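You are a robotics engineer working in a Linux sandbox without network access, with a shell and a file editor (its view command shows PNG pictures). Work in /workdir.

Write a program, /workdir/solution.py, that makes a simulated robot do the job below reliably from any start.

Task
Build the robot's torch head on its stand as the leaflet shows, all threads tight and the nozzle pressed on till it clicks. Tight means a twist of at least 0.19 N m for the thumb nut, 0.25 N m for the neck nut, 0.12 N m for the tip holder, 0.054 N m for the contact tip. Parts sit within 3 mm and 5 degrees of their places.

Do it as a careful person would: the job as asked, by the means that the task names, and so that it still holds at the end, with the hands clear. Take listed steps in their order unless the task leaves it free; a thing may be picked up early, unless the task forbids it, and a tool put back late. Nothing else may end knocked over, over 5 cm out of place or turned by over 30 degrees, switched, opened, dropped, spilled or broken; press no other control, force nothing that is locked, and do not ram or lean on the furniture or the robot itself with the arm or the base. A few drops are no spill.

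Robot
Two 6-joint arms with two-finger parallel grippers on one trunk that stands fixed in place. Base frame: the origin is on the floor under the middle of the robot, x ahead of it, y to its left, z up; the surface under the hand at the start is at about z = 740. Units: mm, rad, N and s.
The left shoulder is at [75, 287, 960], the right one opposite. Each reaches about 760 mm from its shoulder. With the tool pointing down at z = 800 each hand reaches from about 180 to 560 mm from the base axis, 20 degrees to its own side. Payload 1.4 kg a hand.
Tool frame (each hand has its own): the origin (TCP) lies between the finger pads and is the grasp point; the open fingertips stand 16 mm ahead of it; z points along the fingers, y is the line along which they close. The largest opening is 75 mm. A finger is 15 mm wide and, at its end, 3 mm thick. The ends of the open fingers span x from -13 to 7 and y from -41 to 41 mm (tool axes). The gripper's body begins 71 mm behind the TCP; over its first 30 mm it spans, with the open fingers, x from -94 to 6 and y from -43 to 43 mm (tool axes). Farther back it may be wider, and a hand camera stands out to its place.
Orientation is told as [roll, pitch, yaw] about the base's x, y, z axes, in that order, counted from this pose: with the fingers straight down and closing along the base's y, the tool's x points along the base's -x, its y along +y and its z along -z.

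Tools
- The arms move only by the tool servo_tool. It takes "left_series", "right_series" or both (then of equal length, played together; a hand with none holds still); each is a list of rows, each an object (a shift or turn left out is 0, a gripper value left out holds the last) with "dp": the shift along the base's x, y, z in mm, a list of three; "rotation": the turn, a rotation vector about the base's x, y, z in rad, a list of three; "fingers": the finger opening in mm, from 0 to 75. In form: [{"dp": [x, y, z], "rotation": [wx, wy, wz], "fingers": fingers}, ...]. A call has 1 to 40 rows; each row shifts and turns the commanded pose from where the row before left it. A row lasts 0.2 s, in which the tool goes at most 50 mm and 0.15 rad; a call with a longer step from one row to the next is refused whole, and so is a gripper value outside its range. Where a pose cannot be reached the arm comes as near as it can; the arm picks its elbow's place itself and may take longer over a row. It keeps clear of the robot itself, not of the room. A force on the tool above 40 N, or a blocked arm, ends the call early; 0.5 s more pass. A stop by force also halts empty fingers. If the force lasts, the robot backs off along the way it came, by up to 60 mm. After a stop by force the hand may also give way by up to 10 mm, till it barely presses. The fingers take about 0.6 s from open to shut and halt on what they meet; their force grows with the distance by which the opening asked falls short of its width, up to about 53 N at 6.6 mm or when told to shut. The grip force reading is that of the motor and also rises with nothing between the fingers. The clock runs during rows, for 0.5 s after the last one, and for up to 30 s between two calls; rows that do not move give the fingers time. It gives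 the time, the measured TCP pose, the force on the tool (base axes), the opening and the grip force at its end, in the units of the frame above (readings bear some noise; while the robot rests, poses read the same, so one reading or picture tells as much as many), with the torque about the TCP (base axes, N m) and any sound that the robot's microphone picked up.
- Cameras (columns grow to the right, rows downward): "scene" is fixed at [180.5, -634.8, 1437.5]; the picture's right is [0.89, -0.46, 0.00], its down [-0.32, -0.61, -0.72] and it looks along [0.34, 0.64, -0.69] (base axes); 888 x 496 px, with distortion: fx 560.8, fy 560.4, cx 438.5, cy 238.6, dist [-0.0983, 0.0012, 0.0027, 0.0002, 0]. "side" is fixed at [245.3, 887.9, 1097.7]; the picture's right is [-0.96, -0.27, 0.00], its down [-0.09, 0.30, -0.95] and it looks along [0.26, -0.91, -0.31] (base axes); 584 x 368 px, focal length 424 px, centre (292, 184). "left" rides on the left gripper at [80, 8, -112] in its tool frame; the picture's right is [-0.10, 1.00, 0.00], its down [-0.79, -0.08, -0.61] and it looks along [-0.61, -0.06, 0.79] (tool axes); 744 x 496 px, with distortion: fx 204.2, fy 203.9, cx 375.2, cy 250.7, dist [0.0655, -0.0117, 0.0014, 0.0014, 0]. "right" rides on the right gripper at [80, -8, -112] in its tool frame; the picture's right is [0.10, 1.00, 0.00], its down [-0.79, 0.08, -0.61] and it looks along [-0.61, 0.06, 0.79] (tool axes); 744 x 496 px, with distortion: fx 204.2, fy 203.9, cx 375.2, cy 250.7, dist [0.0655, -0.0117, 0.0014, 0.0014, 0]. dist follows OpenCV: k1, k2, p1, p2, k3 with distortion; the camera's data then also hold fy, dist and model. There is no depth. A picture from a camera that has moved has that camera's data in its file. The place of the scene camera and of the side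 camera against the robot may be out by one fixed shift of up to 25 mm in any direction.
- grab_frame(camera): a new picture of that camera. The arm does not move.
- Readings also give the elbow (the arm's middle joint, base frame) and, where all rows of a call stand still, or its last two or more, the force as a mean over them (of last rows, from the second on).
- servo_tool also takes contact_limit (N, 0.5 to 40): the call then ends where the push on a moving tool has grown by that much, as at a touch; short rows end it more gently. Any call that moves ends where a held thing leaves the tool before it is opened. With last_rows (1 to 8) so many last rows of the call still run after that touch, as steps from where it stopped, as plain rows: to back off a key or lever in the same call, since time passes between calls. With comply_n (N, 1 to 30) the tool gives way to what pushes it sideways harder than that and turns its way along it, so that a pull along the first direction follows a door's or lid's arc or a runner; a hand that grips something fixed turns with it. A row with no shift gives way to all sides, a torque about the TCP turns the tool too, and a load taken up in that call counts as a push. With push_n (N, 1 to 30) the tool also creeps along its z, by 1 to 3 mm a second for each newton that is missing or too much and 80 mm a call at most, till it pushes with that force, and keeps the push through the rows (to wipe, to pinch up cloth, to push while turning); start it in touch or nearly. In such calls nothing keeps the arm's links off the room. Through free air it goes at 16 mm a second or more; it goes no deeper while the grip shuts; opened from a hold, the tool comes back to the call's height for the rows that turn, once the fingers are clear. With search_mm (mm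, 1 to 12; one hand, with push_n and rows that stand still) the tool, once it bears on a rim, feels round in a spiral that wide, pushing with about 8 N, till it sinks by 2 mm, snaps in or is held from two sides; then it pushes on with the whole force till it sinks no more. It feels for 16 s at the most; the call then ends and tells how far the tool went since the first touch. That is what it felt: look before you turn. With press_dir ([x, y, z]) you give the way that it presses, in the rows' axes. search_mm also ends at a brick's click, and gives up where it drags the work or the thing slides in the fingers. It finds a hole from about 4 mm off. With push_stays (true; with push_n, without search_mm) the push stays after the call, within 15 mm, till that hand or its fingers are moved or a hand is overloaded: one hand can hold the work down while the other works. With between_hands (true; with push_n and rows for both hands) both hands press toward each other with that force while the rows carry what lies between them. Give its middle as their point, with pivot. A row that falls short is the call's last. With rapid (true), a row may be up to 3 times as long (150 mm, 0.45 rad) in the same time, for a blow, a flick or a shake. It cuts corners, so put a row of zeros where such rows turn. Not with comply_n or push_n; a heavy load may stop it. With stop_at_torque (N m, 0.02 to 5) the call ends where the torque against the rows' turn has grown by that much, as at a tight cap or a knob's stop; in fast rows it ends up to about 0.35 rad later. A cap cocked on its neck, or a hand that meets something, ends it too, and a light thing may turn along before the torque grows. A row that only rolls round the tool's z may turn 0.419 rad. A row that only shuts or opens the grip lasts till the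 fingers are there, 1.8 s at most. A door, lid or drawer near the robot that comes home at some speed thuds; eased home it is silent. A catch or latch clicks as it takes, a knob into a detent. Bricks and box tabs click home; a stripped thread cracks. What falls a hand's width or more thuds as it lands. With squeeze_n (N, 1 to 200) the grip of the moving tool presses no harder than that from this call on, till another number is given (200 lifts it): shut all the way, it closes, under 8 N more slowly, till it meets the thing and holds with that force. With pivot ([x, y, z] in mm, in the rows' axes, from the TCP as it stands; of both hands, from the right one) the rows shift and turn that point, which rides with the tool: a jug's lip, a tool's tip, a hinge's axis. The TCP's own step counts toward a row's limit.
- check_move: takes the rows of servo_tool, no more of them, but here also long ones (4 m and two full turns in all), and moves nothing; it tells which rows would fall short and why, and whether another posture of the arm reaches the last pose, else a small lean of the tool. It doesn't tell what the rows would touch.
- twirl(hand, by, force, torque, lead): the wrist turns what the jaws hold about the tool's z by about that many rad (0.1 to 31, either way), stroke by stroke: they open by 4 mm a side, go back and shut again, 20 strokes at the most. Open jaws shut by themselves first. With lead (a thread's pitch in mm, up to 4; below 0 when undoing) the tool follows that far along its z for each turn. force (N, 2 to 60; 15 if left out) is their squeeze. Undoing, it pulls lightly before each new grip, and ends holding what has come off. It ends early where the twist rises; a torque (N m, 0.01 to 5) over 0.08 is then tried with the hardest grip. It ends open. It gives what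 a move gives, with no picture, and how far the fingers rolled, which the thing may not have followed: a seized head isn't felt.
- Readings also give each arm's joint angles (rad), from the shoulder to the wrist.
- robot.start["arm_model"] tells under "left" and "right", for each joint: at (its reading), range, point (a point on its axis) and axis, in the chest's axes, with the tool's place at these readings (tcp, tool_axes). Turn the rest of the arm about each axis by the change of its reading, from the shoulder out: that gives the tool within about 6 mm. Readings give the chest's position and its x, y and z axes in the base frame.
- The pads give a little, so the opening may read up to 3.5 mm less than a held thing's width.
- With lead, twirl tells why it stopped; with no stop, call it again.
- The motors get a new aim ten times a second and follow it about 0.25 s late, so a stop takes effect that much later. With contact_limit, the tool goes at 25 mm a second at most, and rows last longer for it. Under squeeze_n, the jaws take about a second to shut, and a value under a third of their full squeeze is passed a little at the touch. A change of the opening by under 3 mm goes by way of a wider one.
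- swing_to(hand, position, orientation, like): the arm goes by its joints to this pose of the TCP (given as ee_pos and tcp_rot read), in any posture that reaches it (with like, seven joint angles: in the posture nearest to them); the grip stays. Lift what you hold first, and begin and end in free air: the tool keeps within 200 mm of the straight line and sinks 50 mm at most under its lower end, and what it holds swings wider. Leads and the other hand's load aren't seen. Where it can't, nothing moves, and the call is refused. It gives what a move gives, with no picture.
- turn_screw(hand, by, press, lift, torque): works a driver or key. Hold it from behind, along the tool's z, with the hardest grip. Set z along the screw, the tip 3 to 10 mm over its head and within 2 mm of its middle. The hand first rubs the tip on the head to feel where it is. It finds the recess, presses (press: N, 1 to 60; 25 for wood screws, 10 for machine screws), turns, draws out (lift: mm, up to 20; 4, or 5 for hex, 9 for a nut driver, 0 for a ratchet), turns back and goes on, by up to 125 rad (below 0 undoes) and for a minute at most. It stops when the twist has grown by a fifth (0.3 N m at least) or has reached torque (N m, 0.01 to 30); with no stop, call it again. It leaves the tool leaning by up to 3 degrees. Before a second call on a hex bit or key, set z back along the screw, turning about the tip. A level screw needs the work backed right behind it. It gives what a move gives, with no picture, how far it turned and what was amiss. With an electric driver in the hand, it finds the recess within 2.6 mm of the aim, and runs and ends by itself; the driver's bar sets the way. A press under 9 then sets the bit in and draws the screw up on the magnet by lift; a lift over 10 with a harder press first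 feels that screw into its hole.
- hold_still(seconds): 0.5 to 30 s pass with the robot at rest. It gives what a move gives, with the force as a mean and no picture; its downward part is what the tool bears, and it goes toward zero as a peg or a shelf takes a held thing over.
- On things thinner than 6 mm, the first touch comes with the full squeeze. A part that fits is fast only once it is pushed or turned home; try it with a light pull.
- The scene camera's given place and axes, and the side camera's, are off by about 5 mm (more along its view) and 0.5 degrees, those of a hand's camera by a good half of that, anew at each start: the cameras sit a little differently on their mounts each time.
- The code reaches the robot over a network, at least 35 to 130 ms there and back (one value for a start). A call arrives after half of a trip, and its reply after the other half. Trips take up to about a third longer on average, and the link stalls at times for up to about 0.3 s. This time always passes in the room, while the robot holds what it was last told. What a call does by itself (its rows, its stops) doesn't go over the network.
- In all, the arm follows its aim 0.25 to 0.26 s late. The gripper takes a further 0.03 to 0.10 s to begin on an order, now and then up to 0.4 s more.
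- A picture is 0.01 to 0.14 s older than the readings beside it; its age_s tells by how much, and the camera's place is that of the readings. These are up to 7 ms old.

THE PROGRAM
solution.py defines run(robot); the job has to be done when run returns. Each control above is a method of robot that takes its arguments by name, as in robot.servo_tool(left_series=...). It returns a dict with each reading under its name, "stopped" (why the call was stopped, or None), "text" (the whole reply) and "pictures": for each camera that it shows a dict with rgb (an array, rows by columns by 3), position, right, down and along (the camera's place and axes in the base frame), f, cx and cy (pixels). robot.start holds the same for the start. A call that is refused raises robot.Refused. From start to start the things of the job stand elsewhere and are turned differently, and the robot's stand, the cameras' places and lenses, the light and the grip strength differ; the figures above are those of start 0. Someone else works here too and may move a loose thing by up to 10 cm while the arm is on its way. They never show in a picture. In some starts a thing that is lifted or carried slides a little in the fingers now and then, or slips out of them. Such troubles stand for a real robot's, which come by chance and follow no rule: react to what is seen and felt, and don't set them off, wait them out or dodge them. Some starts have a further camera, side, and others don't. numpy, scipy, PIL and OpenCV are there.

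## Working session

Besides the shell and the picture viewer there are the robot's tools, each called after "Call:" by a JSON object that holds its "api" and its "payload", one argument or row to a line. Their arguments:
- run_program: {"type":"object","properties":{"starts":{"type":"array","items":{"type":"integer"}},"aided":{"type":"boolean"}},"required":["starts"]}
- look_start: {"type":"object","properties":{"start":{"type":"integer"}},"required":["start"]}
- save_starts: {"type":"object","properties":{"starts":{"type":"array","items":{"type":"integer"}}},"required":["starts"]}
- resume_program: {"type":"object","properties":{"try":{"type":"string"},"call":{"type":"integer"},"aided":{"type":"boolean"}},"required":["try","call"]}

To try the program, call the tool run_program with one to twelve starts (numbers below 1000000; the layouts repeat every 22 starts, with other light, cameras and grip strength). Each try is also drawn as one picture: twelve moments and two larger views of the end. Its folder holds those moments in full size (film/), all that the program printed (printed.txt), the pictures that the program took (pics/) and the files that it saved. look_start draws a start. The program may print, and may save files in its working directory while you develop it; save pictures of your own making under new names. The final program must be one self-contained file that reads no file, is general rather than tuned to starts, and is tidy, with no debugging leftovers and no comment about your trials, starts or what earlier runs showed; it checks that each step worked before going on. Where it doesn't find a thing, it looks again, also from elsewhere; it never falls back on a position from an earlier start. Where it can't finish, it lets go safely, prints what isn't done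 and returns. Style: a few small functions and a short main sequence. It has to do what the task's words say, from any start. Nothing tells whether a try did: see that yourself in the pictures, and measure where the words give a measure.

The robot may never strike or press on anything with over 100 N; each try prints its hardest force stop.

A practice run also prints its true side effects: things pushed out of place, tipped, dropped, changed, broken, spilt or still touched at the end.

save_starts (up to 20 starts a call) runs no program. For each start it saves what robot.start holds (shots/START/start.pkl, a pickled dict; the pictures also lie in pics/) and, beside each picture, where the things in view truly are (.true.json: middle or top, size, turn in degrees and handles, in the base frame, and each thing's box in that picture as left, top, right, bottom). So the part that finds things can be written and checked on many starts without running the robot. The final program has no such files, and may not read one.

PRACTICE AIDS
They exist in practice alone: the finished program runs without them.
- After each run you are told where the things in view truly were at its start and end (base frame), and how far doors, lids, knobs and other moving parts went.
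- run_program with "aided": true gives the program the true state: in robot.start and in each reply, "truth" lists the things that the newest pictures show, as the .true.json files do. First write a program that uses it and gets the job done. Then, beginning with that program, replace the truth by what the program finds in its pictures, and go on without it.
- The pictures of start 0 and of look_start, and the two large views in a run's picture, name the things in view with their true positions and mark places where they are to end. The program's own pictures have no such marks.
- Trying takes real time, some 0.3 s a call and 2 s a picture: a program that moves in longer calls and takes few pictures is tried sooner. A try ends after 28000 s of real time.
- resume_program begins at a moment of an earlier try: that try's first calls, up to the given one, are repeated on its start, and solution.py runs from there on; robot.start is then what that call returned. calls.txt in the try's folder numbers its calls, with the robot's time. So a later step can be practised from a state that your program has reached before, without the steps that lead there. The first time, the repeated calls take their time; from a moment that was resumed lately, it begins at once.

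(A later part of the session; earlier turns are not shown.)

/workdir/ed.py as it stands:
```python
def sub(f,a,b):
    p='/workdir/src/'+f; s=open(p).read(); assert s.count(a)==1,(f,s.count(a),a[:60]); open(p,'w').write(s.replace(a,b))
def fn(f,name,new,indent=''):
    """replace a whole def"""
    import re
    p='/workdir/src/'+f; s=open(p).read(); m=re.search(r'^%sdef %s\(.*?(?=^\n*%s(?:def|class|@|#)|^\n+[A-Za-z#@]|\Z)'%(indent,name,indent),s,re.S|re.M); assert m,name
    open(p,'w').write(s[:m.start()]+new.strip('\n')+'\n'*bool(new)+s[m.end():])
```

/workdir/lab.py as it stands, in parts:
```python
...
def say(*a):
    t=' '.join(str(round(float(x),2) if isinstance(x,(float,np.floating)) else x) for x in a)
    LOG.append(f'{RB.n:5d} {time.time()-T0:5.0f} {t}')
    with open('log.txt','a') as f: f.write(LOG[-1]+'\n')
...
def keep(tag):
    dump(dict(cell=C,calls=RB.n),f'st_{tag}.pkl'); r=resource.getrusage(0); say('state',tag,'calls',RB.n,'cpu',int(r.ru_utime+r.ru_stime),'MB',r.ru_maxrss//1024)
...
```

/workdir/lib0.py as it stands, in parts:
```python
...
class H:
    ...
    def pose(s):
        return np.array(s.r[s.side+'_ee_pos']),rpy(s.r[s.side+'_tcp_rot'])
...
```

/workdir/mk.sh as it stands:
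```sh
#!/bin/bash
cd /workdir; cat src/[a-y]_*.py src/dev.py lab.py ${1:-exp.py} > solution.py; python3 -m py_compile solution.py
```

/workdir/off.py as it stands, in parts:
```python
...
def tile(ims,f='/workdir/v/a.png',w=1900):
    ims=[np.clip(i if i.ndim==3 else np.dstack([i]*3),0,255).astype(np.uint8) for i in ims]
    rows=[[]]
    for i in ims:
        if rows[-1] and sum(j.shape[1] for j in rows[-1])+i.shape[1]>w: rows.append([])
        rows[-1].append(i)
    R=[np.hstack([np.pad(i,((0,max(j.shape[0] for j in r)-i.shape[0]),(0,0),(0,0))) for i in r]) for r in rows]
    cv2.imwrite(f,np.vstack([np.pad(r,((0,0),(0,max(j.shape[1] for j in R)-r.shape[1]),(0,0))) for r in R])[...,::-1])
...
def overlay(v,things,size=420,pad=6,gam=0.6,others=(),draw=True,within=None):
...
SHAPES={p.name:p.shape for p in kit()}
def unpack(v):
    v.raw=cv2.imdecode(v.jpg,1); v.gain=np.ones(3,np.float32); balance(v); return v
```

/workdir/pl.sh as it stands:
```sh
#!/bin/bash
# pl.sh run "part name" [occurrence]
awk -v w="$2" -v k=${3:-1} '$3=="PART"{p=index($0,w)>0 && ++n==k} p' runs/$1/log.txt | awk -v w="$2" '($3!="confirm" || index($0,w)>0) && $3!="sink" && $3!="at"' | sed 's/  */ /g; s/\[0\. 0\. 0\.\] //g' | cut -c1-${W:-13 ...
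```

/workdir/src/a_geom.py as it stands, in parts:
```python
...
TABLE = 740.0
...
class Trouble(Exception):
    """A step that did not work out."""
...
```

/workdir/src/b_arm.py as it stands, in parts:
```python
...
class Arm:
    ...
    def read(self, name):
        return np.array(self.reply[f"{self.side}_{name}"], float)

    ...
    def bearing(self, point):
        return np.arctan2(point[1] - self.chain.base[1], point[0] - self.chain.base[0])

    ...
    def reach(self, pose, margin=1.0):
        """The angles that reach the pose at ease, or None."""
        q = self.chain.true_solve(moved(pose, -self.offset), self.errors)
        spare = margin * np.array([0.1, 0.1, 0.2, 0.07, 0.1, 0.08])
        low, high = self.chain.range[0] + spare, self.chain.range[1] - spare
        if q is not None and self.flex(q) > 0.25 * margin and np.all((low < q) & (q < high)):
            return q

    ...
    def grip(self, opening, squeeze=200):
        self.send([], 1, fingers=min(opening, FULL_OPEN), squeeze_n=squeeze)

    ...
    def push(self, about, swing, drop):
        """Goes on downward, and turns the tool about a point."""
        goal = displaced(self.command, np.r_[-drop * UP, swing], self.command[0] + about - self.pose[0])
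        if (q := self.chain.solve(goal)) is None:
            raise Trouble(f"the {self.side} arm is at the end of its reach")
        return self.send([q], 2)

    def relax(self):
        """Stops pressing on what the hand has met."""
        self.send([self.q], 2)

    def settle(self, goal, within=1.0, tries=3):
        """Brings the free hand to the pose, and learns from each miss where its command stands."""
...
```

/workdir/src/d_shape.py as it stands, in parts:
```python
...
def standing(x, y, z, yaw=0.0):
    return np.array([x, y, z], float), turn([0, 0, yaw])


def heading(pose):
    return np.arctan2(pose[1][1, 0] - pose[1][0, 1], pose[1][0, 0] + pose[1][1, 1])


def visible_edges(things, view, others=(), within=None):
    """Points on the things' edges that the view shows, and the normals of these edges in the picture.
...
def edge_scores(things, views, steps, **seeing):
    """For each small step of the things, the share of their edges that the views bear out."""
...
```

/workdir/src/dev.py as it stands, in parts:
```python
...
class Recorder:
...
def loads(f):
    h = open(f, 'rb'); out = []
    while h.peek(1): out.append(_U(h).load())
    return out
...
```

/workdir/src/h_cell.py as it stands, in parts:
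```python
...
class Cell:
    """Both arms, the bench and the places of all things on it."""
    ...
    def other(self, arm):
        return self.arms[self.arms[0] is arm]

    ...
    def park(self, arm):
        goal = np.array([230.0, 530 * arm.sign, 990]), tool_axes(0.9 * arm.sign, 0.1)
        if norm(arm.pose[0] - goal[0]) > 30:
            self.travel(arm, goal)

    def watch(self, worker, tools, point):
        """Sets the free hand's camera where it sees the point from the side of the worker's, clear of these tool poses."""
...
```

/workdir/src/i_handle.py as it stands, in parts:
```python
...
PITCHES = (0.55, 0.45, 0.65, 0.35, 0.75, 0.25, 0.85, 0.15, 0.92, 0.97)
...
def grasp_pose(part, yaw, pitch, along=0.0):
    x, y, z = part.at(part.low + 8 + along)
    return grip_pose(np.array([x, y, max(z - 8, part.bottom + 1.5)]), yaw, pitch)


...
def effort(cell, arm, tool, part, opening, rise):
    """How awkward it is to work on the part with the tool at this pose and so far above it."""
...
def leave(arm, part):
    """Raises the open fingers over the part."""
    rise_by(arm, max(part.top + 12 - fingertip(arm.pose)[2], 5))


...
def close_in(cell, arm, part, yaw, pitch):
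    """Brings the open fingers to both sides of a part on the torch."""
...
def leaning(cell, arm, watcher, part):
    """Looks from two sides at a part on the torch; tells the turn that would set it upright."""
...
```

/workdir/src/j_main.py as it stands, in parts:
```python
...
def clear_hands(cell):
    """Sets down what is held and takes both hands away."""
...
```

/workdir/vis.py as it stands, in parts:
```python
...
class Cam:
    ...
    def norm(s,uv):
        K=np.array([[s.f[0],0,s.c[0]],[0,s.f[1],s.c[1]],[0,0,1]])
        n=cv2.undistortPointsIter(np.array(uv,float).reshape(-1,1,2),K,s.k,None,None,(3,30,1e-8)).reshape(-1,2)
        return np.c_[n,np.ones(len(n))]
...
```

View /workdir/runs/056_start133/film.png

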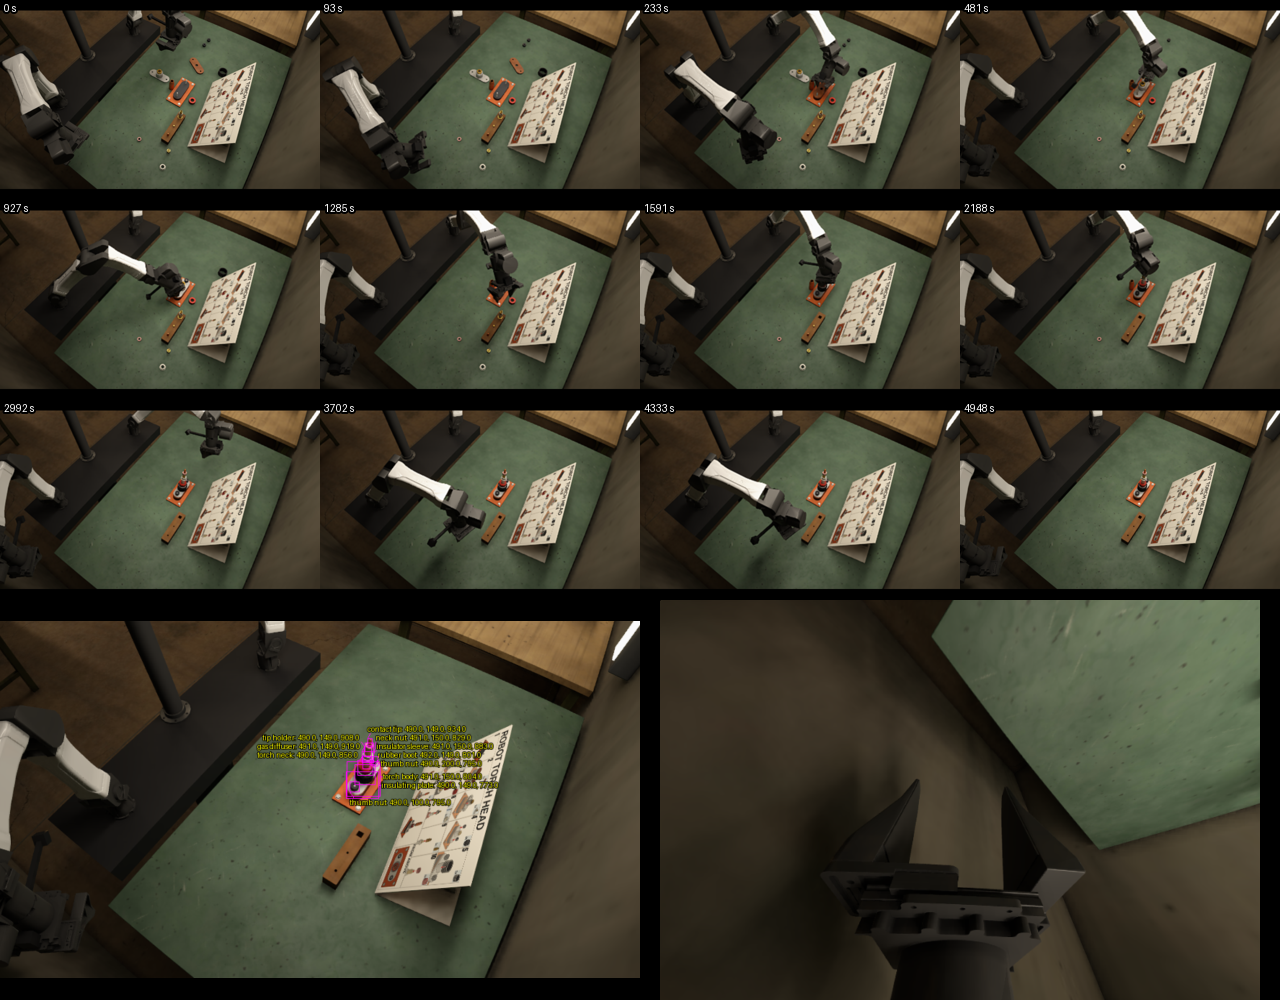

